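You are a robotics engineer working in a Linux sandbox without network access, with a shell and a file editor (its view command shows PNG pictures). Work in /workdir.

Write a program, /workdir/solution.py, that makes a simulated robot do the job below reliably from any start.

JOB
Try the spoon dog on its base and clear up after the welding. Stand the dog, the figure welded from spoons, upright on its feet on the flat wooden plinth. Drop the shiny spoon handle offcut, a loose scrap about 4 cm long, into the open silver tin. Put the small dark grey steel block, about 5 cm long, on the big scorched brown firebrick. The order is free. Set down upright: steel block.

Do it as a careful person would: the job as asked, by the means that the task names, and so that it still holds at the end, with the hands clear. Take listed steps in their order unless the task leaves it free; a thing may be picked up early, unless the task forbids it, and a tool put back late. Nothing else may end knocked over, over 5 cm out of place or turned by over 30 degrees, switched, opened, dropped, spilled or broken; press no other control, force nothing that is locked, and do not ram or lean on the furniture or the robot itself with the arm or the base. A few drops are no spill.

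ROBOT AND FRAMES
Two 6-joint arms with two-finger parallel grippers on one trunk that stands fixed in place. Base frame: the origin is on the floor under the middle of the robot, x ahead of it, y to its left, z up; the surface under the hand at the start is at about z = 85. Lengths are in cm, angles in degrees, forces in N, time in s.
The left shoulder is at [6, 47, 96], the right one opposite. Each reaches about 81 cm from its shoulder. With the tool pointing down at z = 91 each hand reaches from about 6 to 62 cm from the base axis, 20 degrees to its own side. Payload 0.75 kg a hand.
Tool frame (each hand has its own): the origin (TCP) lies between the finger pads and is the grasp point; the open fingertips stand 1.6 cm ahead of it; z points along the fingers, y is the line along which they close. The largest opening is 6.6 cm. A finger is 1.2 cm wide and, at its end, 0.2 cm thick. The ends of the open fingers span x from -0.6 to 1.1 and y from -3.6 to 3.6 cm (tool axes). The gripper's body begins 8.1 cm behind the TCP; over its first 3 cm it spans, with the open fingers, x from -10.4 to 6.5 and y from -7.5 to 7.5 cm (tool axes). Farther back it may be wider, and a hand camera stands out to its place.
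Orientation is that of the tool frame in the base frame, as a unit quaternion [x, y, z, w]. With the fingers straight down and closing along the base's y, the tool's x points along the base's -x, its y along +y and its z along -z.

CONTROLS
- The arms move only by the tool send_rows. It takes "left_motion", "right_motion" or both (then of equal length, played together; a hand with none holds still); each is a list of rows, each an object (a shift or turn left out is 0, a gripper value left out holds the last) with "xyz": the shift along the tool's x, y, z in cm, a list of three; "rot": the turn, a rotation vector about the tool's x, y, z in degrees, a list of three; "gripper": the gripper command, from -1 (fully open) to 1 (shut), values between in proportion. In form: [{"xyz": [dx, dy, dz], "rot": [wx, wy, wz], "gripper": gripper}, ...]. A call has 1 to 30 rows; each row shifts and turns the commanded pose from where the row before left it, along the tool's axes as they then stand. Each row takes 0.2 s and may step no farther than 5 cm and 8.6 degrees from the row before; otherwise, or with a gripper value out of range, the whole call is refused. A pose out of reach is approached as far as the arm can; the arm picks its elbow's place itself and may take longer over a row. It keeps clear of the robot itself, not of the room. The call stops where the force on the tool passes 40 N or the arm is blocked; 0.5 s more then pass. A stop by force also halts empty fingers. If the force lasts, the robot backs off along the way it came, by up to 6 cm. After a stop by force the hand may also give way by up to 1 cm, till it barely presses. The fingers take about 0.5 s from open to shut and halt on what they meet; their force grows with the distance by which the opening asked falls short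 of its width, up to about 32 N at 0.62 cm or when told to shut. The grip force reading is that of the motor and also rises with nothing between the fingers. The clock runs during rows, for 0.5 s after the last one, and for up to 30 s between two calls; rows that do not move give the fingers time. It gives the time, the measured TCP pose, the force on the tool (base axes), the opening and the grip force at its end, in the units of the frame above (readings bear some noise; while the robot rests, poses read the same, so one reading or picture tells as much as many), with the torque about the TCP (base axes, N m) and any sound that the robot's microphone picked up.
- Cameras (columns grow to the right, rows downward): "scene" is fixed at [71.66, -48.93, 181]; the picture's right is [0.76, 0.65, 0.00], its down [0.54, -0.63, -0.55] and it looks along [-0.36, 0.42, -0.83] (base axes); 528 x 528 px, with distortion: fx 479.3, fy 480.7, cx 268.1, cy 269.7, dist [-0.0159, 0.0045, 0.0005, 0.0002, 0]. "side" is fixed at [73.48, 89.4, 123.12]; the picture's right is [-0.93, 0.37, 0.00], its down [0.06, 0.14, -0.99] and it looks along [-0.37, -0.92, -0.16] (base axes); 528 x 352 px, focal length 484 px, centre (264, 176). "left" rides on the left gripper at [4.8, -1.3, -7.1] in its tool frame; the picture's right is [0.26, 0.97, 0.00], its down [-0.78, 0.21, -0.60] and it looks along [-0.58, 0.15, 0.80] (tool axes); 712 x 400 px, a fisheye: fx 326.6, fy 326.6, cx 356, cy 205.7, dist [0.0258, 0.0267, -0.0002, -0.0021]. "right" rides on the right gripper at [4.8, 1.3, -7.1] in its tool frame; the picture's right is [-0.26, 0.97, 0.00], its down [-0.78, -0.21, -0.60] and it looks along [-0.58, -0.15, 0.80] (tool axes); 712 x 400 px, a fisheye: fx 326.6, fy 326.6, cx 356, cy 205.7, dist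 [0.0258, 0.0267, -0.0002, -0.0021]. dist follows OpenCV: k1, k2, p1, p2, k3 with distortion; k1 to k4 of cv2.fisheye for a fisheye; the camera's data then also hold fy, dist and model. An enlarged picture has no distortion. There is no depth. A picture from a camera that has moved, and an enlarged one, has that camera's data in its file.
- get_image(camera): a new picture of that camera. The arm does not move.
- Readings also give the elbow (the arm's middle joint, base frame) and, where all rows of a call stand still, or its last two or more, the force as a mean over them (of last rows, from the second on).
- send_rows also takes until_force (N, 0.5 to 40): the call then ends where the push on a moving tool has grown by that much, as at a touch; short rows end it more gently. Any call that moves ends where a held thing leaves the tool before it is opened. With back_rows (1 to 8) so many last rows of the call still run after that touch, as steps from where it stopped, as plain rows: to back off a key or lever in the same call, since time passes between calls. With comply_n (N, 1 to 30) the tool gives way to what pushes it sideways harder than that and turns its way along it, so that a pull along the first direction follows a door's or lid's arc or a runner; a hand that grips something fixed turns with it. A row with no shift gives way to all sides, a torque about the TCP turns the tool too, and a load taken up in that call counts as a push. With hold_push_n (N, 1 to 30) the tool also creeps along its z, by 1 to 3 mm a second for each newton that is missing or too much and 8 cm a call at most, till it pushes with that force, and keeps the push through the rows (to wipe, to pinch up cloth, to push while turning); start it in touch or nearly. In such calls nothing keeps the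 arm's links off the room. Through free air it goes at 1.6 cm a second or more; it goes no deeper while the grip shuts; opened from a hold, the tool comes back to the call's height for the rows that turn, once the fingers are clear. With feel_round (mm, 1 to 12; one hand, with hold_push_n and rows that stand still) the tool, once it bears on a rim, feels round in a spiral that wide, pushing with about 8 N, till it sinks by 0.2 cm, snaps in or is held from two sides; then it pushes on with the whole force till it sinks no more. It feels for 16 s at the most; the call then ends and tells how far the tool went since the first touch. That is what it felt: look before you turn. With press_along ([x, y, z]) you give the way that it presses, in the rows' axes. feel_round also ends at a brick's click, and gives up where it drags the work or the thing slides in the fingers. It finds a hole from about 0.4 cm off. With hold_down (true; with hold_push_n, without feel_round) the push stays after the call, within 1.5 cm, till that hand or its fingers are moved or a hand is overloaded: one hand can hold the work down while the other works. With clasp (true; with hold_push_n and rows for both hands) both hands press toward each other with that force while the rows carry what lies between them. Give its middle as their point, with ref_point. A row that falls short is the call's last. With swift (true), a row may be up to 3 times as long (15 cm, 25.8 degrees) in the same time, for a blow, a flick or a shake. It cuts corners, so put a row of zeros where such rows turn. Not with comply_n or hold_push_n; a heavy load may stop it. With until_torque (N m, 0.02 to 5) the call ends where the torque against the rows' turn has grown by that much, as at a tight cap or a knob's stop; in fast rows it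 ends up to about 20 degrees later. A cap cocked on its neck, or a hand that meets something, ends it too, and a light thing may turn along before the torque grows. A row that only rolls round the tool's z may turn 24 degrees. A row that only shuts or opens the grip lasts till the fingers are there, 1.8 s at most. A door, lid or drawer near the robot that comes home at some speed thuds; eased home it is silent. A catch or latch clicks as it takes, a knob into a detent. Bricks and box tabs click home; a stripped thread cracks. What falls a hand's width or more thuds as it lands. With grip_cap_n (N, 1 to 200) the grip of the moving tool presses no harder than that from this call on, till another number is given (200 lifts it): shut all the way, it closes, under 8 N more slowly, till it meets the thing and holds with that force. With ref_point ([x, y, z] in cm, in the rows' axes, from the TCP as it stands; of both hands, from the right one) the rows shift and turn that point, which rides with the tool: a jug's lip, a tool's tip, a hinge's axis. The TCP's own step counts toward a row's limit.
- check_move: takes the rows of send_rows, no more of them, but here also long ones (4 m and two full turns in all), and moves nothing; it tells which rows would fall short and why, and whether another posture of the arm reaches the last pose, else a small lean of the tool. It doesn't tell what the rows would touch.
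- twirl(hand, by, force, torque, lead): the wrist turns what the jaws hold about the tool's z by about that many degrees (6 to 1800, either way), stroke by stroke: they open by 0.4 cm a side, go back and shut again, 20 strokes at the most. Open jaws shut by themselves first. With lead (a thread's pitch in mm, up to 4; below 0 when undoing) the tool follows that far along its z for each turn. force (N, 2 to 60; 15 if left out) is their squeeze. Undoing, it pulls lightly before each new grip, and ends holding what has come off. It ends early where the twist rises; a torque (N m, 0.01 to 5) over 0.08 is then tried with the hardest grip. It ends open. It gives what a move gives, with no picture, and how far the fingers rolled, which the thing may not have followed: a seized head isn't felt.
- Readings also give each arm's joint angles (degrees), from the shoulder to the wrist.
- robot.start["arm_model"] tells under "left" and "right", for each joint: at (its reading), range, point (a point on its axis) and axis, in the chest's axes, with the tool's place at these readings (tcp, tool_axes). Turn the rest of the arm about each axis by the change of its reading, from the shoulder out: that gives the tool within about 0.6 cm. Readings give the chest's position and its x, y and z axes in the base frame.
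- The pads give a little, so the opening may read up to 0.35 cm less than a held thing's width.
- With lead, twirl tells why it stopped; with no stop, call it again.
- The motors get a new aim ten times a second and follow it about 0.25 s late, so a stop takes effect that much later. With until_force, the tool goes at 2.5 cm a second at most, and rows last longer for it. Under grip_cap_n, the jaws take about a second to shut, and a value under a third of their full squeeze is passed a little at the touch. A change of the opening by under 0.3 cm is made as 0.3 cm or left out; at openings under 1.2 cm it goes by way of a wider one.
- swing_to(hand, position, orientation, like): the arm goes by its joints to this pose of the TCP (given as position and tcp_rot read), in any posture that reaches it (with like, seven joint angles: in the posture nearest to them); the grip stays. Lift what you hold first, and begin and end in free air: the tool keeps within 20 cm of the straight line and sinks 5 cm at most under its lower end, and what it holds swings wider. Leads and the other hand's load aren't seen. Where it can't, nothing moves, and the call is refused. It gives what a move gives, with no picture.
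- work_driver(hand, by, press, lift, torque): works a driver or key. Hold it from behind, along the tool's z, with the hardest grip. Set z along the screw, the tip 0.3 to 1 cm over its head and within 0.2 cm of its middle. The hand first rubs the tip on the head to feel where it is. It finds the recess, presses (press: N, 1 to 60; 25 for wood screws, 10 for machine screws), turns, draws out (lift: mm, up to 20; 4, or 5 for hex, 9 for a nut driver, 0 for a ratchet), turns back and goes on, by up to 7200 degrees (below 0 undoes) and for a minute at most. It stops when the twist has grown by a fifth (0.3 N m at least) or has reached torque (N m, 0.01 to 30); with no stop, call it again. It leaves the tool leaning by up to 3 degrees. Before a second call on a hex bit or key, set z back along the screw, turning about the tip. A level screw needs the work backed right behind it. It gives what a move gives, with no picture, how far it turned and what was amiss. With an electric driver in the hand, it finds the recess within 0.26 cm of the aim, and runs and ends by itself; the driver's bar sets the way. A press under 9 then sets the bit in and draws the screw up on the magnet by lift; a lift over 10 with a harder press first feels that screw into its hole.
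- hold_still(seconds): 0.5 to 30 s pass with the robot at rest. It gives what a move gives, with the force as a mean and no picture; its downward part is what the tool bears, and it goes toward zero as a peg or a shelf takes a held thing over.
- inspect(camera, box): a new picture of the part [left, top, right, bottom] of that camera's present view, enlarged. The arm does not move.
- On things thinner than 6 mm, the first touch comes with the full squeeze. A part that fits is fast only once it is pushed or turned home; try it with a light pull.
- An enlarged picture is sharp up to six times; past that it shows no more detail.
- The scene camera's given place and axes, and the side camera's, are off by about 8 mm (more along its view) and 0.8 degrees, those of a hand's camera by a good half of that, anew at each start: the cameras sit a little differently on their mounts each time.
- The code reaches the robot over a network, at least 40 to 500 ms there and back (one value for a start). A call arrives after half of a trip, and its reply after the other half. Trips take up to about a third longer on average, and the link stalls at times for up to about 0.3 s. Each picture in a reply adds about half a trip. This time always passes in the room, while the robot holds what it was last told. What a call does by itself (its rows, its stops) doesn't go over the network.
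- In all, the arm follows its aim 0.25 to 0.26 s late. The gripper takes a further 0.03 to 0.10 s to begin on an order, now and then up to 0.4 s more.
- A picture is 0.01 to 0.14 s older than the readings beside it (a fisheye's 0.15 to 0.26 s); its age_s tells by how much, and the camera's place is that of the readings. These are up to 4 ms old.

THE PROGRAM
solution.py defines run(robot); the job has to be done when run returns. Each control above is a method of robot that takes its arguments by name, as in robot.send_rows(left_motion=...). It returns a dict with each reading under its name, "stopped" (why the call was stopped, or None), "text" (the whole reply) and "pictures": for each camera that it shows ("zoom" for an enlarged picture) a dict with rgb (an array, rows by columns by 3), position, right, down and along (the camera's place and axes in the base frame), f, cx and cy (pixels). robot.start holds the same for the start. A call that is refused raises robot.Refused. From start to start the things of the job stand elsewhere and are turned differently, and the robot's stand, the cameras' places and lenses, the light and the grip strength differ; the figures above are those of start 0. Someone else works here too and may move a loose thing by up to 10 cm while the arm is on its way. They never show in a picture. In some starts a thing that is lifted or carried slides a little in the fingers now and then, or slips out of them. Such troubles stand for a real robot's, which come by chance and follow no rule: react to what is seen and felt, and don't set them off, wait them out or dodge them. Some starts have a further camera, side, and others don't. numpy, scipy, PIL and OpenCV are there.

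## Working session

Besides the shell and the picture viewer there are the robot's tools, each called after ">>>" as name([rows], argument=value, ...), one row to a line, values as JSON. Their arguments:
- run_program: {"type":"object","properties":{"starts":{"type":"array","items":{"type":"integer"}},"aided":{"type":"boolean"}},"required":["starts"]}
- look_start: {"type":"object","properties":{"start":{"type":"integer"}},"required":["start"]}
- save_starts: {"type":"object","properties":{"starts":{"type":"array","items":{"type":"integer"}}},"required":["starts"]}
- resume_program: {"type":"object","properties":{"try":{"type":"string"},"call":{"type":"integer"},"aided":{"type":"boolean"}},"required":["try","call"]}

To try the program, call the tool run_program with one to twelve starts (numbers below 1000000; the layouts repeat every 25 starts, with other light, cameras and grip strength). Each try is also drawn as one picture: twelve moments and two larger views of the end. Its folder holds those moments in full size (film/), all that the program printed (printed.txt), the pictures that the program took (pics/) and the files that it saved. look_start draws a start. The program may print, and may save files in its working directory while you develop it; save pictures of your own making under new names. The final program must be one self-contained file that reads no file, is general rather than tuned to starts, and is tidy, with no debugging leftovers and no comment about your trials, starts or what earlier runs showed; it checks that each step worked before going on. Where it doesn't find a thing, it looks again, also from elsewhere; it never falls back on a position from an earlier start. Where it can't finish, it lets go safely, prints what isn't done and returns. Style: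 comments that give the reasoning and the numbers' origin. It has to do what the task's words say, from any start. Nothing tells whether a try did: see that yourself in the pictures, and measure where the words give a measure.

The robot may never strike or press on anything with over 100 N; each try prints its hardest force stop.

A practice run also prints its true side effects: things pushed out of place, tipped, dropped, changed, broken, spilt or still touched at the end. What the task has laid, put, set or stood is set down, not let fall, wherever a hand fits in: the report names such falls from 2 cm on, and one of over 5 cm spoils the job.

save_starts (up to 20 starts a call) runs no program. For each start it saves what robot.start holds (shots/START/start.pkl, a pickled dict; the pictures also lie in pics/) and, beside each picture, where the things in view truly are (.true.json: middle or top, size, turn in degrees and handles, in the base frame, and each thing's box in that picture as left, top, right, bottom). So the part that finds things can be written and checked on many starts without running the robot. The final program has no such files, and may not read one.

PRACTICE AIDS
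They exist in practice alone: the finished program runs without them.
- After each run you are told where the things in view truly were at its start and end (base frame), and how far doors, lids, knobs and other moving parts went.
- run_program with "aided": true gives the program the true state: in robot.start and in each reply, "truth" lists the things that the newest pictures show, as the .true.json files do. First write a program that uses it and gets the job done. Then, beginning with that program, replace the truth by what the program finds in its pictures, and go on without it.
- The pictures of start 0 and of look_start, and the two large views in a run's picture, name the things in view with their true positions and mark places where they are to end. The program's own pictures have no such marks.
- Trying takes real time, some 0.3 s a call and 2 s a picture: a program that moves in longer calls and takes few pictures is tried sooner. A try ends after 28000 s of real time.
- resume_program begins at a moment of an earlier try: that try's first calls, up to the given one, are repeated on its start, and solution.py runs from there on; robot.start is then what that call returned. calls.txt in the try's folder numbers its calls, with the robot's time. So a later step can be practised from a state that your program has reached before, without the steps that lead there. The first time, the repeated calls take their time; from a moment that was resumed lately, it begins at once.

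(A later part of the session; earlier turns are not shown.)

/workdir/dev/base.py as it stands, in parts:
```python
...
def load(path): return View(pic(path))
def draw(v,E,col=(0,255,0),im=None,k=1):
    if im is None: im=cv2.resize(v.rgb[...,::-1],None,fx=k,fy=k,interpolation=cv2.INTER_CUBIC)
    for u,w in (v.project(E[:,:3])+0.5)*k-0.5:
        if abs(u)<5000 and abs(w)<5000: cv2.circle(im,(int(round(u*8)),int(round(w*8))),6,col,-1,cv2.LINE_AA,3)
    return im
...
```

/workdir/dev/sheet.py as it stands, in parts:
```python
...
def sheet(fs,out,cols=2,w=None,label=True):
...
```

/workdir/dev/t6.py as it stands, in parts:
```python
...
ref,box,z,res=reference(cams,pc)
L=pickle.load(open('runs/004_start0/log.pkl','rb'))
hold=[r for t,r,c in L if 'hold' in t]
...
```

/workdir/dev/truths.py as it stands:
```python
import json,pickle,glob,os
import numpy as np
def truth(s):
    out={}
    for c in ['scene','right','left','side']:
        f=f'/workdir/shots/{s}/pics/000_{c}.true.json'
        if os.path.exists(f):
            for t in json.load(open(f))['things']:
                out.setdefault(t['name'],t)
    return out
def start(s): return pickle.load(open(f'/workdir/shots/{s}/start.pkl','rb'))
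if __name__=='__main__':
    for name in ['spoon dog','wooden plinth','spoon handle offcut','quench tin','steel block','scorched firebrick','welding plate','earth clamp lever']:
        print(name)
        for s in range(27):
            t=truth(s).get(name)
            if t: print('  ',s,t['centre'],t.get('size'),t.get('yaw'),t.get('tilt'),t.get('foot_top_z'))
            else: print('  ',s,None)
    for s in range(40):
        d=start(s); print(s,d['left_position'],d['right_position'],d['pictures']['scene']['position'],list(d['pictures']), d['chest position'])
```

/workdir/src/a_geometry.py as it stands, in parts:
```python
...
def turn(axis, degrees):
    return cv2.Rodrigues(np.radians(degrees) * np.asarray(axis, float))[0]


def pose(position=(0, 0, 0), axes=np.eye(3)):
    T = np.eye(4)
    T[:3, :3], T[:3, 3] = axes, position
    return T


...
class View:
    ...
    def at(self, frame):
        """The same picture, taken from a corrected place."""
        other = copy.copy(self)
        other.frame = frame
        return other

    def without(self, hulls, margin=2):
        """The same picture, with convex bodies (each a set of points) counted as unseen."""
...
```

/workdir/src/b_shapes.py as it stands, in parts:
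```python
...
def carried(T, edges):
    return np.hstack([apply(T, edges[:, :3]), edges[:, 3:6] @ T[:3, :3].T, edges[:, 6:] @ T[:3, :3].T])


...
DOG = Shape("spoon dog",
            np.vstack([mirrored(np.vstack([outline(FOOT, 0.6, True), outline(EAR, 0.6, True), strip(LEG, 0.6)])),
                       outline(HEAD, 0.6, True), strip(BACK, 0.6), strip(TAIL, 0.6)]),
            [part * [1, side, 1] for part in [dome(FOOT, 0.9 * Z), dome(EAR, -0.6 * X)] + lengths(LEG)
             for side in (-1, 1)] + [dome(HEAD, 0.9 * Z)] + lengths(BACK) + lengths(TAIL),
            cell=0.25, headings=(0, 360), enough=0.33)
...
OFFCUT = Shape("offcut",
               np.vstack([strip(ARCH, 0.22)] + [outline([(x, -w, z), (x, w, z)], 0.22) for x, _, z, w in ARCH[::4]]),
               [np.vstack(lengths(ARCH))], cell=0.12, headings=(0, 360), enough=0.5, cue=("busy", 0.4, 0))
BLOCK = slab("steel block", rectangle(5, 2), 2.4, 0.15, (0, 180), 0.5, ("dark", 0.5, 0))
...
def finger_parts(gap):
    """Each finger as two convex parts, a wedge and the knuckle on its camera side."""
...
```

```bash
cd /workdir && cat src/e_room.py dev/exp5.py dev/base.py dev/sheet.py
```

```text
# ---------------------------------------------------------------------- room


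class Trouble(Exception):
    """A step did not work; the text says what was seen or felt."""


def hand_boxes(gap):
    """The gripper as boxes (low and high corners, tool frame); the last six are the fingers."""
    body = [(-3.5, -7.5, -11.5, 3.2, 7.5, -8.1), (-3.5, -3.5, -23.5, 3.5, 3.5, -8.1),
            (-10.5, -2.5, -14, -3, 2.5, -8.1), (3, -3, -10.5, 6.5, 3, -6.4)]
    finger = np.array([(-0.65, 0, 0, 1.2, 0.9, 1.62), (-1.8, 0.15, -3, 1.8, 2.2, 0), (-3.2, 0.5, -8.1, 3.45, 3.9, -3)])
    finger = finger + gap / 2 * np.r_[Y, Y]
    boxes = np.vstack([body, finger, finger[:, [0, 4, 2, 3, 1, 5]] * [1, -1, 1, 1, -1, 1]])
    return boxes[:, :3], boxes[:, 3:]


CUBE = np.array([(x, y, z) for x in (0, 1) for y in (0, 1) for z in (0, 1)])
LINK_RADIUS = 4.5
CEILING = 141.0  # the bench lamp's head hangs at about 145


class Room:
    """The arms, the bench and where the things were last seen."""

    def __init__(self, robot):
        self.robot = robot
        self.arms = [Arm(robot, side) for side in ("left", "right")]
        self.overview = View(robot.start["pictures"]["scene"])
        self.correction = np.eye(4)  # of the fixed camera's pose
        self.bench = None
        self.at = {}

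    # ---- seeing

    def robot_parts(self):
        parts = []
        for arm in self.arms:
            tool = arm.tool
            parts += [apply(tool, low - 0.3 + CUBE * (high - low + 0.6)) for low, high in zip(*hand_boxes(arm.gap))]
            joints = forward(arm.foot, arm.posture(tool))[1][1:4]
            parts += [np.vstack([p + (2 * CUBE - 1) * 3.5 for p in pair]) for pair in zip(joints, joints[1:])]
        return parts

    def enlarged(self, box):
        view = View(self.robot.inspect(camera="scene", box=[int(b) for b in box])["pictures"]["zoom"])
        return view.at(self.correction @ view.frame).without(self.robot_parts())

    def tiles(self):
        """The bench within the arms' reach, through the fixed camera, about three times enlarged."""
        uv = self.overview.project(filled(rectangle(55, 110) + [50, 0], BENCH, 4))
        size = np.array(self.overview.open.shape[::-1])
        boxes = [np.r_[low, low + 0.36 * size] for low in 0.32 * size * np.indices((3, 3)).reshape(2, -1).T]
        return [self.enlarged(b) for b in boxes if ((uv > b[:2] + 10) & (uv < b[2:] - 10)).all(1).sum() > 3]

    def close_up(self, point, radius):
        camera = self.overview.at(self.correction @ self.overview.frame)
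        size = np.array(camera.open.shape[::-1])
        half = min(radius * camera.focal[0] / np.linalg.norm(point - camera.eye), size.min() / 2)
        middle = np.clip(camera.project(point), half, size - half)
        return self.enlarged(np.r_[middle - half, middle + half])

    def parts(self, shapes):
        return [apply(self.at[shape], part) for shape in shapes if shape in self.at for part in shape.parts]

    def top(self, shape):
        return self.at[shape][2, 3] + shape.height

    def ground(self, points, shape=None):
        """The height at which a shape would rest at these points."""
        z = self.bench.height(points)
        for slab in (PLINTH, BRICK):
            if slab in self.at and shape not in (PLINTH, BRICK, TIN):
                z = np.where(depth_in(self.parts([slab])[0], points) > 0, self.top(slab), z)
        return z

    def unhidden(self, views, shape, floor):
        """The views less the things that are tall enough to hide this one."""
        taller = [other for other in self.at if other is not shape and self.top(other) > floor + shape.height - 0.5]
        return [view.without(self.parts(taller)) for view in views]

    def seek(self, shape, views, near=None, within=13.0, floors=None):
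        """Find a shape in the views, near a pose or anywhere, and note it. True if it is there."""
        spots = self.bench.grid[5::10, 5::10].reshape(-1, 3)
        if near is not None:
            spots = spots[np.hypot(*(spots - near[:3, 3])[:, :2].T) < within]
        heights = self.ground(spots, shape)
        matches = []
        for floor in floors or np.unique(heights):
            here = spots[np.abs(heights - floor) < 0.1]
            for other in self.at:  # two things cannot stand in one place
                if other not in (shape, DOG) and self.top(other) > floor + 0.5 > self.at[other][2, 3]:
                    here = here[depth_in(self.parts([other])[0], here) < -0.25 * shape.radius]
            if len(here):
                clear = self.unhidden(views, shape, floor)
                guesses = search(shape, clear, floor, here)
                if near is not None and abs(near[2, 3] - floor) < 0.5:
                    guesses.append(near)
                matches += [(score(shape, clear, T), T) for T in (settle(shape, clear, T) for T in guesses)]
        best, T = max(matches, key=lambda match: match[0], default=(0, None))
        self.debug = sorted(matches, key=lambda match: -match[0])
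        if best >= shape.enough:
            self.at[shape] = T
        return best >= shape.enough

    def find_plate(self, views):
        """Find the plate, and by its known height and level correct the fixed camera."""
        anywhere = filled(rectangle(45, 120) + [42, 0], PLATE_TOP, 1.0)
        plinth = search(PLINTH, views, PLATE_TOP, anywhere, 1)[0]
        clear = [view.without([apply(plinth, PLINTH.parts[0])]) for view in views]
        # The holes repeat along the plate; that it carries the plinth tells which is which.
        spots = anywhere[depth_in(PLATE_CORNERS + plinth[:2, 3], anywhere) > 1.5]
        holes = PLATE.edges[np.hypot(*(np.abs(PLATE.edges[:, None, :2] - HOLES)).T).min(0) < 0.9]
        matches = []
        for guess in search(PLATE, clear, PLATE_TOP, spots, 4):
            def corrected(x):
                change = twisted(guess, np.r_[0, 0, x[:3], 0]) @ inverse(guess)
                return change, twisted(guess, np.r_[x[3:5], 0, 0, 0, x[5]])

            def scene(x, edges):
                change, plate = corrected(x)
                return [(view.at(change @ view.frame), carried(plate, edges)) for view in clear]

            spread = [1.5, 0.015, 0.015, 2, 2, 0.05]
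            x = fit_edges(lambda x: scene(x, np.vstack([holes, PLATE.edges[::3]])), np.zeros(6), spread, 1.2, 0.15)
            x = fit_edges(lambda x: scene(x, np.vstack([holes, PLATE.edges[::6]])), x, spread, 0.5)
            change, plate = corrected(x)
            matches.append((score(PLATE, [view.at(change @ view.frame) for view in clear], plate), change, plate))
        best, change, plate = max(matches, key=lambda match: match[0])
        self.debug = sorted(matches, key=lambda match: -match[0])
        if best < PLATE.enough:
            return None
        self.correction, self.bench = change @ self.correction, Bench(plate)
        return [view.at(change @ view.frame) for view in views]

    # ---- keeping clear

    def obstacles(self, but=None):
        """Points of all that the robot must not touch."""
        # The earth clamp bites the plate's rear left corner, its lever rising away from it.
        # Beside the plate stand bent spoons up to 12 cm tall; before it, nothing over 5 cm.
        clamp = [(x, y, min(1.8 + 0.3 * (y - 26.6), 6)) for x in (-13.4, -11.6) for y in np.arange(26.6, 46, 1.0)]
        beside = [(x, side * y, 10.5) for x in range(-12, 20, 4) for y in range(40, 64, 4) for side in (-1, 1)]
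        before = [(x, y, 3) for x in range(20, 48, 4) for y in range(-52, 56, 4)]
        return np.vstack([apply(self.bench.plate, clamp + beside + before)]
                         + [apply(T, shape.body) for shape, T in self.at.items() if shape is not but])

    def clearance(self, arm, T, gap, obstacles):
        """Least distance of the arm from anything. All but the fingers are counted 1 cm fatter."""
        low, high = hand_boxes(gap)
        fat = np.r_[np.ones(4), np.zeros(6)]
        p = apply(inverse(T), obstacles)
        p = p[np.linalg.norm(p + 9 * Z, axis=1) < 22][:, None]
        out = np.maximum(low - p, p - high)
        distances = [(np.linalg.norm(out.clip(0), axis=-1) + out.max(-1).clip(None, 0) - fat).min(initial=9)]
        corners = apply(T, low[:4, None] + CUBE * (high - low)[:4, None])
        distances.append(corners[..., 2].min() - PLATE_TOP - 1)
        elbow, wrist = forward(arm.foot, arm.posture(T))[1][2:4]
        along = ((obstacles - elbow) @ (wrist - elbow) / FOREARM ** 2).clip(0, 1)
        distances.append(np.linalg.norm(obstacles - elbow - along[:, None] * (wrist - elbow), axis=1).min()
                         - LINK_RADIUS - 1)
        distances.append(CEILING - wrist[2] - LINK_RADIUS + 2)
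        # The arm's own foot and turret, 11 cm round, up to the shoulder and a little over.
        low_parts = np.vstack([corners.reshape(-1, 3), wrist - LINK_RADIUS * Z])
        distances.append(np.maximum(np.hypot(*(low_parts - arm.foot)[:, :2].T) - 12, low_parts[:, 2] - 106).min())
        return min(distances)

    def route(self, arm, A, B, gap, held=None, grip=None, level=False):
        """The lowest clear way from A to B, as poses: up, across and down; or None.

        Across goes straight if it can, else by the joints, which a thing that has to
        stay level does not allow.
        """
        obstacles = self.obstacles(but=held)
        tree = cKDTree(obstacles)

        def room_at(T):
            room = self.clearance(arm, T, gap, obstacles)
            lowest = apply(T, np.vstack(finger_parts(gap)[:2]))
            if held:
                body = apply(T @ inverse(grip), held.body)
                room, lowest = min(room, tree.query(body)[0].min()), np.vstack([lowest, body])
            return min(room, (lowest[:, 2] - self.ground(lowest)).min())

        def clear(poses):
            for T in poses:
                # Near the two ends the way may be as tight as they are.
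                need = min([1.2 if held else 2.0] + [room - 0.15 + 0.25 * max(0, apart(T, end)[0] - 1) for end, room in ends])
                if arm.slack(T) < least or room_at(T) < need:
                    return False
            return True

        ends, least = [(T, room_at(T)) for T in (A, B)], min(arm.slack(A), arm.slack(B), 0) - 4
        lower = min(A[2, 3], B[2, 3])
        for z in [lower] + list(np.arange(max(A[2, 3], B[2, 3]), 122, 2.0)):
            up, over = (reachable(arm, shifted(T, max(0, z - T[2, 3]) * Z)) for T in (A, B))
            rise, fall = line(A, up, 2, 5), line(over, B, 2, 5)
            if not (clear(rise) and clear(fall)):
                continue
            qa, qb = arm.posture(up), arm.posture(over)
            swing = [forward(arm.foot, q)[0] for q in np.linspace(qa, qb, 2 + int(np.abs(qb - qa).max() / 4))[1:]]
            straight = line(up, over, 2, 5)
            jump = np.abs(np.diff([qa] + [arm.posture(T) for T in straight], axis=0)).max()
            for across in ([straight] if jump < 12 else []) + ([] if level else [swing]):
                if clear(across):
                    return [T for leg, start in ((rise, A), (across, up), (fall, over)) for T in leg
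                            if max(apart(start, leg[-1])) > 0.05]
        return None

    def travel(self, arm, B, pace=4.0, **carrying):
        """Go to B by a clear way, with the other arm out of it."""
        other = self.arms[1 - self.arms.index(arm)]
        if apart(other.tool, other.home)[0] > 6 and B is not arm.home:
            self.travel(other, other.home)
        way = self.route(arm, arm.tool, B, arm.gap, **carrying)
        if way is None:
            raise Trouble(f"the {arm.side} arm has no clear way")
        if not arm.follow(way, pace):
            raise Trouble(f"the {arm.side} arm was stopped on its way")


def reachable(arm, T):
    """T, drawn level toward the shoulder as far as is needed to leave the elbow bent."""
    wrist = T[:3, 3] - HAND * T[:3, 2] - arm.foot
    excess = np.hypot(*wrist[:2]) - np.sqrt(max(59.5 ** 2 - wrist[2] ** 2, 1))
    return shifted(T, -max(excess, 0) * unit(wrist * [1, 1, 0]))


import pickle,time
np.set_printoptions(precision=2,suppress=True,linewidth=170)
def run(robot):
    tr={t['name']:t for t in robot.start['truth']}
    room=Room(robot); log=[]
    for arm in room.arms: arm.follow([arm.home],4)
    views=room.find_plate(room.tiles()); P=room.bench.plate
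    W=P@inverse(pose(np.array(tr['welding plate']['centre'])+Z))
    for shape,floor in((TIN,85),(DOG,87),(PLINTH,87),(BRICK,87)): print(shape.name,room.seek(shape,views,floors=[floor]),round(room.debug[0][0],2),end='; ')
    room.bench.draw([v.without(room.parts(room.at)) for v in views])
    def look(arm,tag):
        t0=time.time(); v=arm.look(room.bench); g,f=arm.debug
        e=twist_between(g,f[0]) if f else np.zeros(6)
        print(arm.side,tag,room.bench.debug,e[:3],np.degrees(e[3:]),np.sqrt(np.diag(f[1]))[:3] if f else None,round(time.time()-t0,1),file=out)
        log.append(dict(side=arm.side,tag=tag,read=arm.read,gap=arm.gap,mount=arm.mount,frame=v.frame,found=f,guess=g))
    out=open('out.txt','w')
    def true(n,z): return W@pose(np.r_[tr[n]['centre'][:2],z],turn(Z,tr[n]['yaw']+(90 if 'block' in n else 180)))
    for arm in room.arms:
        T=reachable(arm,pose((27,P[1,3]+(16 if arm.sign>0 else -10),113),DOWN))
        room.travel(arm,T); look(arm,'overview')
        for n,z,zz in(('spoon handle offcut',87,1),('steel block',87,2.4),('spoon dog',87,10.1)):
            O=true(n,z); opts=[]
            for az in(0,180):
                for tilt in(0,15,-15,30,-30):
                    G=O@pose((1 if zz>5 else 0,0,zz+.5),pointing(az,tilt)); H=G@pose(-8*Z)
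                    if min(arm.slack(G),arm.slack(H))>0 and min(room.clearance(arm,G@pose(-d*Z),6.6,room.obstacles()) for d in(4,8))>1: opts.append((abs(tilt)+.05*abs(arm.posture(G)[5]),az,tilt,G))
            if not opts: continue
            _,az,tilt,G=min(opts,key=lambda o:o[0])
            try:
                room.travel(arm,G@pose(-8*Z)); look(arm,f'{n} {az} {tilt} hover')
                for d in(4,3):
                    U=G@pose(-d*Z); arm.follow([U],2); print('    left over',twist_between(arm.tool,U)[:3],file=out)
                for k in range(3): arm.follow([U],2); print('    corrected',twist_between(arm.tool,U)[:3],np.degrees(twist_between(arm.tool,U)[3:]),file=out)
                look(arm,f'{n} near'); arm.follow([G@pose(-8*Z)])
            except Trouble as e: print(e,file=out)
    room.travel(arm,arm.home); out.close()
    pickle.dump((log,room.correction,P,W),open('log.pkl','wb'))
import sys,json,pickle,glob,time,os
sys.path.insert(0,'/workdir/dev')
for f in sorted(glob.glob('/workdir/src/*.py')): exec(compile(open(f).read(),f,'exec'))
from sheet import sheet
from truths import truth,start
np.set_printoptions(precision=2,suppress=True,linewidth=170)
def pic(path):
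    d=json.load(open(path+'.json')); d['rgb']=cv2.imread(path+'.png')[...,::-1].copy(); return d
def load(path): return View(pic(path))
def draw(v,E,col=(0,255,0),im=None,k=1):
    if im is None: im=cv2.resize(v.rgb[...,::-1],None,fx=k,fy=k,interpolation=cv2.INTER_CUBIC)
    for u,w in (v.project(E[:,:3])+0.5)*k-0.5:
        if abs(u)<5000 and abs(w)<5000: cv2.circle(im,(int(round(u*8)),int(round(w*8))),6,col,-1,cv2.LINE_AA,3)
    return im
def rd(r,h): return pose(r[h+'_position'],Rotation.from_quat(r[h+'_tcp_rot']).as_matrix())
import cv2,numpy as np,glob,sys,os
def sheet(fs,out,cols=2,w=None,label=True):
    ims=[]
    for f in fs:
        im=cv2.imread(f) if isinstance(f,str) else f.copy()
        if w: im=cv2.resize(im,(w,int(im.shape[0]*w/im.shape[1])),interpolation=cv2.INTER_AREA)
        if label and isinstance(f,str): cv2.putText(im,f.replace('/pics','').replace('runs/','')[-28:-4],(4,16),0,0.5,(0,255,255),1)
        ims.append(im)
    H=max(i.shape[0] for i in ims); W=max(i.shape[1] for i in ims)
    rows=(len(ims)+cols-1)//cols
    S=np.zeros((rows*H,cols*W,3),np.uint8)
    for k,im in enumerate(ims):
        if im.ndim==2: im=np.dstack([im]*3)
        S[k//cols*H:k//cols*H+im.shape[0],k%cols*W:k%cols*W+im.shape[1]]=im
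    cv2.imwrite(out,S)
if __name__=='__main__':
    sheet(sys.argv[3:],'/workdir/view/a.png',int(sys.argv[1]),int(sys.argv[2]) or None)
```

```bash
cd /workdir && for s in 1 7 13 6; do echo "== $s"; cat runs/008_start$s/out.txt; cat runs/008_start$s/printed.txt | head -5; done; ls runs/008_start1 runs/008_start1/pics
```

```text
== 1
left overview (np.int64(302), 384) [-2.   -0.8   0.32] [-3.04  0.57  1.59] [0.04 0.04 0.03] 1.6
left spoon handle offcut 180 0 hover (np.int64(83), 126) [-0.43  0.19 -0.03] [-1.8  -0.31  0.71] [0.07 0.05 0.11] 1.3
    left over [-0.12 -0.21  0.03]
    left over [-0.   -0.02  0.05]
    corrected [0.03 0.03 0.13] [-0.1   0.05  0.04]
    corrected [0.16 0.04 0.16] [ 0.22 -0.4   0.2 ]
    corrected [0.19 0.02 0.15] [ 0.13 -0.47 -0.05]
left spoon handle offcut near (np.int64(36), 54) [-0.04  0.09  0.04] [-0.04  0.16  0.13] [0.09 0.07 0.15] 1.0
left steel block 0 -15 hover (np.int64(155), 195) [ 0.29 -0.25 -0.06] [-0.57  0.12  0.19] [0.04 0.03 0.06] 2.1
    left over [ 0.05  0.08 -0.13]
    left over [-0.01 -0.08  0.18]
    corrected [ 0.05 -0.2   0.37] [-0.5  -0.35  0.07]
    corrected [ 0.   -0.12  0.29] [-0.38 -0.31 -0.02]
    corrected [-0.02 -0.05  0.21] [-0.2  -0.11 -0.13]
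left steel block near (np.int64(86), 97) [ 0.04 -0.05 -0.02] [-0.13  0.24 -0.08] [0.04 0.06 0.07] 1.4
right overview (np.int64(340), 412) [-1.61  0.49 -0.09] [2.69 0.21 4.49] [0.04 0.03 0.03] 2.3
right steel block 180 30 hover (np.int64(163), 177) [-0.29  0.11  0.05] [-0.01 -0.15  0.65] [0.03 0.04 0.04] 1.6
    left over [0.19 0.18 0.46]
    left over [ 0.02 -0.01 -0.12]
    corrected [-0.12 -0.08  0.02] [-0.06  0.14  0.13]
    corrected [-0.14 -0.07  0.01] [-0.08  0.13  0.24]
    corrected [-0.05 -0.08  0.15] [-0.03  0.15  0.03]
right steel block near (np.int64(120), 128) [-0.04 -0.02  0.05] [-0.05  0.08 -0.  ] [0.03 0.04 0.04] 1.2
tin True 0.96; spoon dog True 0.48; plinth True 0.94; firebrick True 0.67; == 7
left overview (np.int64(257), 338) [-0.08 -0.42  0.18] [-0.07  0.6   3.6 ] [0.05 0.05 0.04] 1.6
left spoon handle offcut 180 0 hover (np.int64(109), 137) [ 0.09  0.   -0.1 ] [-0.43  0.03  1.37] [0.07 0.05 0.11] 1.5
    left over [ 0.    0.04 -0.09]
    left over [-0.09 -0.12 -0.05]
    corrected [-0.1  -0.1  -0.03] [-0.18  0.21 -0.14]
    corrected [-0.09 -0.08 -0.04] [-0.12  0.11 -0.55]
    corrected [-0.08 -0.08 -0.04] [-0.12  0.11 -0.55]
left spoon handle offcut near (np.int64(98), 107) [-0.   -0.08 -0.08] [-0.11 -0.06  0.01] [0.06 0.05 0.1 ] 1.4
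left steel block 0 15 hover (np.int64(156), 179) [-0.17  0.04  0.09] [-0.03  0.12  0.08] [0.03 0.04 0.04] 2.1
    left over [-0.29  0.22 -0.51]
    left over [ 0.06  0.1  -0.04]
    corrected [0.03 0.08 0.05] [ 0.19 -0.28  0.41]
    corrected [-0.03 -0.07  0.22] [-0.22 -0.   -0.46]
    corrected [ 0.11 -0.07  0.25] [-0.23 -0.07  0.29]
left steel block near (np.int64(76), 86) [-0.03 -0.   -0.01] [-0.21 -0.04 -0.02] [0.03 0.05 0.05] 1.3
right overview (np.int64(217), 288) [-0.08 -1.14  0.28] [0.7 3.5 1.2] [0.04 0.06 0.06] 1.8
tin True 0.87; spoon dog True 0.56; plinth True 0.96; firebrick True 0.69; == 13
left overview (np.int64(381), 468) [-0.98  0.1  -0.37] [ 1.34 -1.62  0.06] [0.02 0.03 0.03] 1.7
left spoon handle offcut 180 0 hover (np.int64(138), 175) [-0.18 -0.16 -0.18] [ 0.43 -0.11 -0.44] [0.04 0.03 0.08] 1.4
    left over [-0.03 -0.01 -0.3 ]
    left over [-0.03 -0.1  -0.59]
    corrected [-0.   -0.09  0.04] [ 0.16 -0.04 -0.31]
    corrected [ 0.   -0.08  0.05] [-0.   -0.   -0.15]
    corrected [ 0.   -0.06  0.05] [-0.06  0.09 -0.15]
left spoon handle offcut near (np.int64(128), 143) [0.04 0.04 0.06] [ 0.05 -0.    0.11] [0.04 0.03 0.06] 1.3
right overview (np.int64(484), 569) [-1.61  0.7   0.19] [2.51 1.57 0.27] [0.02 0.02 0.02] 2.0
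right steel block 0 30 hover (np.int64(140), 157) [-0.12 -0.06 -0.01] [ 0.27 -0.32  0.03] [0.05 0.05 0.05] 1.9
    left over [ 0.04  0.03 -0.04]
    left over [-0.08 -0.    0.14]
    corrected [-0.08  0.02  0.16] [-0.11 -0.03 -0.07]
    corrected [0.06 0.24 0.31] [ 0.78 -0.48  0.24]
    corrected [0.09 0.14 0.24] [ 0.52 -0.29 -0.08]
right steel block near (np.int64(91), 101) [ 0.03 -0.03  0.01] [ 0.1  -0.02 -0.09] [0.05 0.04 0.05] 1.2
right spoon dog 0 15 hover (np.int64(436), 574) [-0.03 -0.24  0.02] [-0.03 -0.01  0.15] [0.02 0.02 0.02] 2.6
    left over [ 0.05  0.04 -0.33]
    left over [0.02 0.07 0.13]
    corrected [0.03 0.09 0.46] [ 0.63 -0.32 -0.08]
    corrected [-0.09 -0.02  0.19] [ 0.18 -0.09  0.21]
    corrected [-0.01 -0.14  0.18] [-0.11 -0.41  0.29]
right spoon dog near (np.int64(322), 387) [-0.04 -0.14  0.08] [0.06 0.01 0.02] [0.02 0.02 0.03] 2.3
tin True 0.96; spoon dog True 0.7; plinth True 0.93; firebrick True 0.69; == 6
left overview (np.int64(313), 381) [-0.62  0.11  0.12] [-0.75  2.63  5.01] [0.03 0.05 0.03] 1.9
left spoon handle offcut 180 0 hover (np.int64(169), 193) [-0.06  0.03 -0.07] [-0.69  0.42  2.21] [0.03 0.03 0.06] 1.5
    left over [-0.08 -0.01 -0.67]
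    left over [-0.03 -0.08  0.01]
    corrected [-0.01 -0.07  0.01] [ 0.23  0.27 -0.08]
    corrected [-0.02 -0.07 -0.02] [ 0.01 -0.01 -0.07]
    corrected [-0.04 -0.04 -0.02] [-0.26 -0.05 -0.32]
left spoon handle offcut near (np.int64(126), 147) [-0.05 -0.03  0.04] [ 0.03 -0.14  0.09] [0.04 0.03 0.06] 1.5
left steel block 180 -15 hover (np.int64(106), 122) [0.01 0.25 0.14] [-0.31  0.64  0.62] [0.12 0.09 0.07] 2.0
    left over [ 0.11  0.52 -0.45]
    left over [ 0.07 -0.03  0.07]
    corrected [-0.05 -0.09  0.09] [ 0.03 -0.09 -0.15]
    corrected [-0.05 -0.1   0.12] [ 0.04 -0.1  -0.25]
    corrected [-0.   -0.18  0.14] [-0.38 -0.14 -0.02]
left steel block near (np.int64(94), 107) [ 0.02 -0.04  0.01] [0.07 0.22 0.13] [0.06 0.05 0.06] 1.5
right overview (np.int64(600), 657) [-0.22 -0.84  0.12] [-2.25  0.36  2.6 ] [0.02 0.02 0.01] 2.2
tin True 0.94; spoon dog True 0.66; plinth True 0.96; firebrick True 0.77; runs/008_start1:
calls.txt
film
film.png
log.pkl
out.txt
pics
printed.txt
solution.py

runs/008_start1/pics:
000_left.json
000_left.png
000_right.json
000_right.png
000_scene.json
000_scene.png
000_side.json
000_side.png
003_zoom.json
003_zoom.png
004_zoom.json
004_zoom.png
005_zoom.json
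005_zoom.png
006_zoom.json
006_zoom.png
007_zoom.json
007_zoom.png
010_left.json
010_left.png
013_left.json
013_left.png
020_left.json
020_left.png
024_left.json
024_left.png
031_left.json
031_left.png
038_right.json
038_right.png
040_right.json
040_right.png
047_right.json
047_right.png
```

View /workdir/start0/pics/000_scene.png

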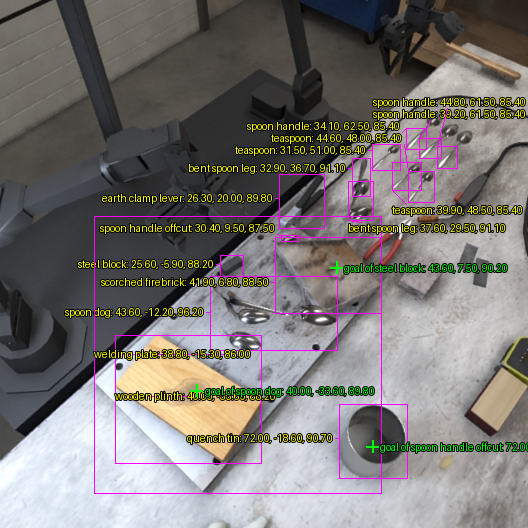

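```bash
cd /workdir && cat > dev/v8.py <<'E'
from base import *
ims=[]
for s in sys.argv[1:]:
    d=f'/workdir/runs/008_start{s}'
    log,corr,P,W=pickle.load(open(d+'/log.pkl','rb'))
    fs=[f[:-4] for f in sorted(glob.glob(d+'/pics/*.png')) if ('left' in f or 'right' in f) and '/000_' not in f]
    tr={t['name']:t for t in truth(int(s))} if not isinstance(truth(int(s)),dict) else truth(int(s))
    for f,l in zip(fs,log):
        v=load(f).at(l['frame']); im=None
        for n,sh,dy in(('spoon handle offcut',OFFCUT,180),('steel block',BLOCK,90),('spoon dog',DOG,180)):
            t=tr[n]; T=W@pose(np.r_[t['centre'][:2],87],turn(Z,t['yaw']+dy))
            im=draw(v,carried(T,sh.edges)[::2],im=im)
        m=v.at(l['mount']).without(finger_parts(l['gap']),margin=5).open
        c,_=cv2.findContours(1-m,cv2.RETR_LIST,cv2.CHAIN_APPROX_SIMPLE); cv2.drawContours(im,c,-1,(0,0,255),1)
        cv2.putText(im,f"{s} {l['side']} {l['tag']}",(4,16),0,0.55,(0,255,255),1)
        ims.append(im)
sheet(ims,'/workdir/view/a.png',2)
E
cd dev && python3 v8.py 13
```

```text
(no output)
```

View /workdir/view/a.png

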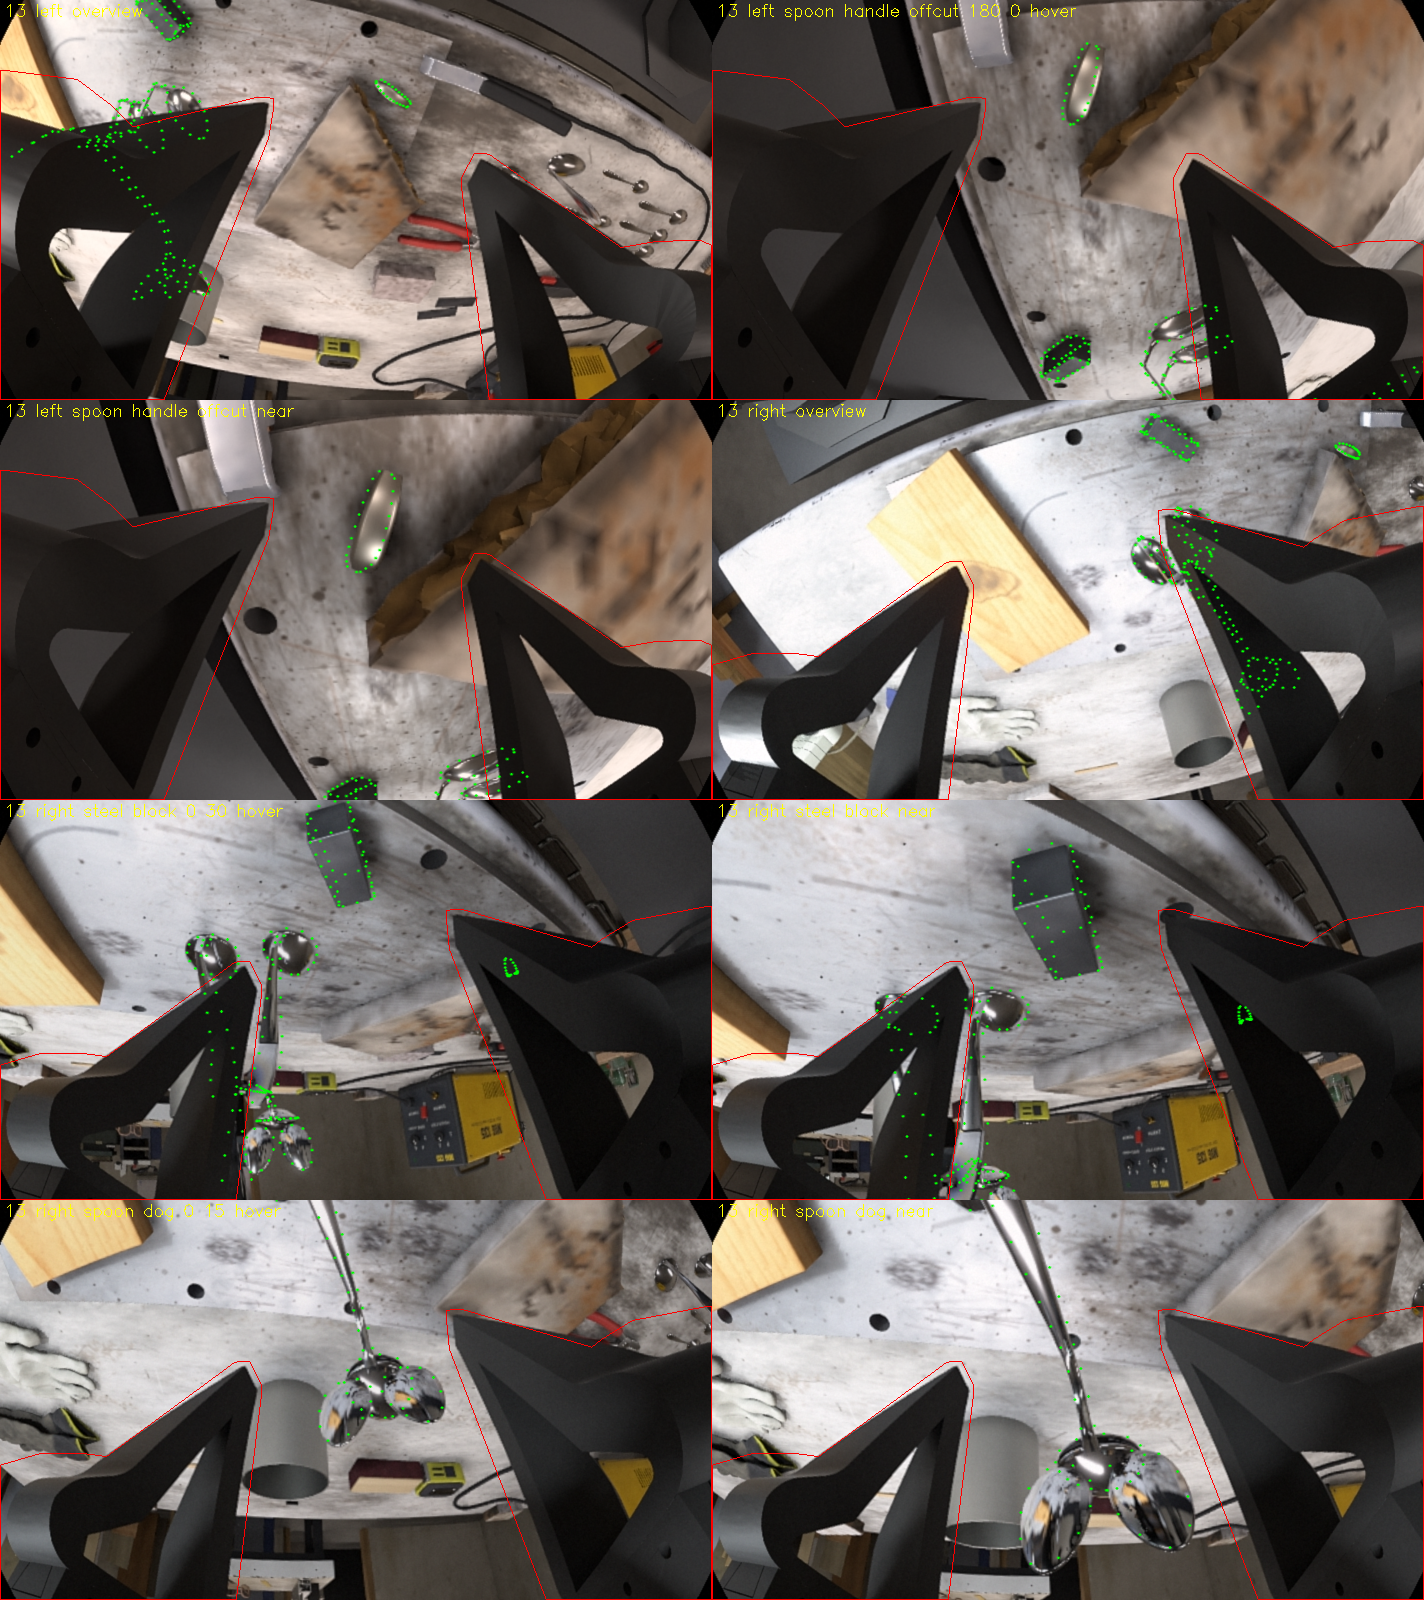

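```bash
cd /workdir/dev && python3 v8.py 7 1 && python3 -c "
import cv2
im=cv2.imread('/workdir/view/a.png'); cv2.imwrite('/workdir/view/a.png',cv2.resize(im,None,fx=.7,fy=.7,interpolation=cv2.INTER_AREA))"; cat ../runs/008_start7/calls.txt | cut -c1-110 | head -40
```

```text
1 2.5 s send_rows
2 4.0 s send_rows
3 4.2 s inspect
4 4.4 s inspect
5 4.7 s inspect
6 4.9 s inspect
7 5.2 s inspect
8 5.5 s inspect
9 14.0 s send_rows
10 14.2 s get_image
11 20.8 s send_rows
12 21.0 s get_image
13 23.1 s send_rows
14 24.4 s send_rows
15 25.7 s send_rows
16 27.0 s send_rows
17 28.2 s send_rows
18 28.4 s get_image
19 30.2 s send_rows
20 33.7 s send_rows
21 33.9 s get_image
22 36.0 s send_rows
23 37.2 s send_rows
24 38.5 s send_rows
25 39.8 s send_rows
26 41.0 s send_rows
27 41.2 s get_image
28 43.0 s send_rows
29 48.6 s send_rows
30 54.0 s send_rows
31 54.2 s get_image
32 60.3 s send_rows
```

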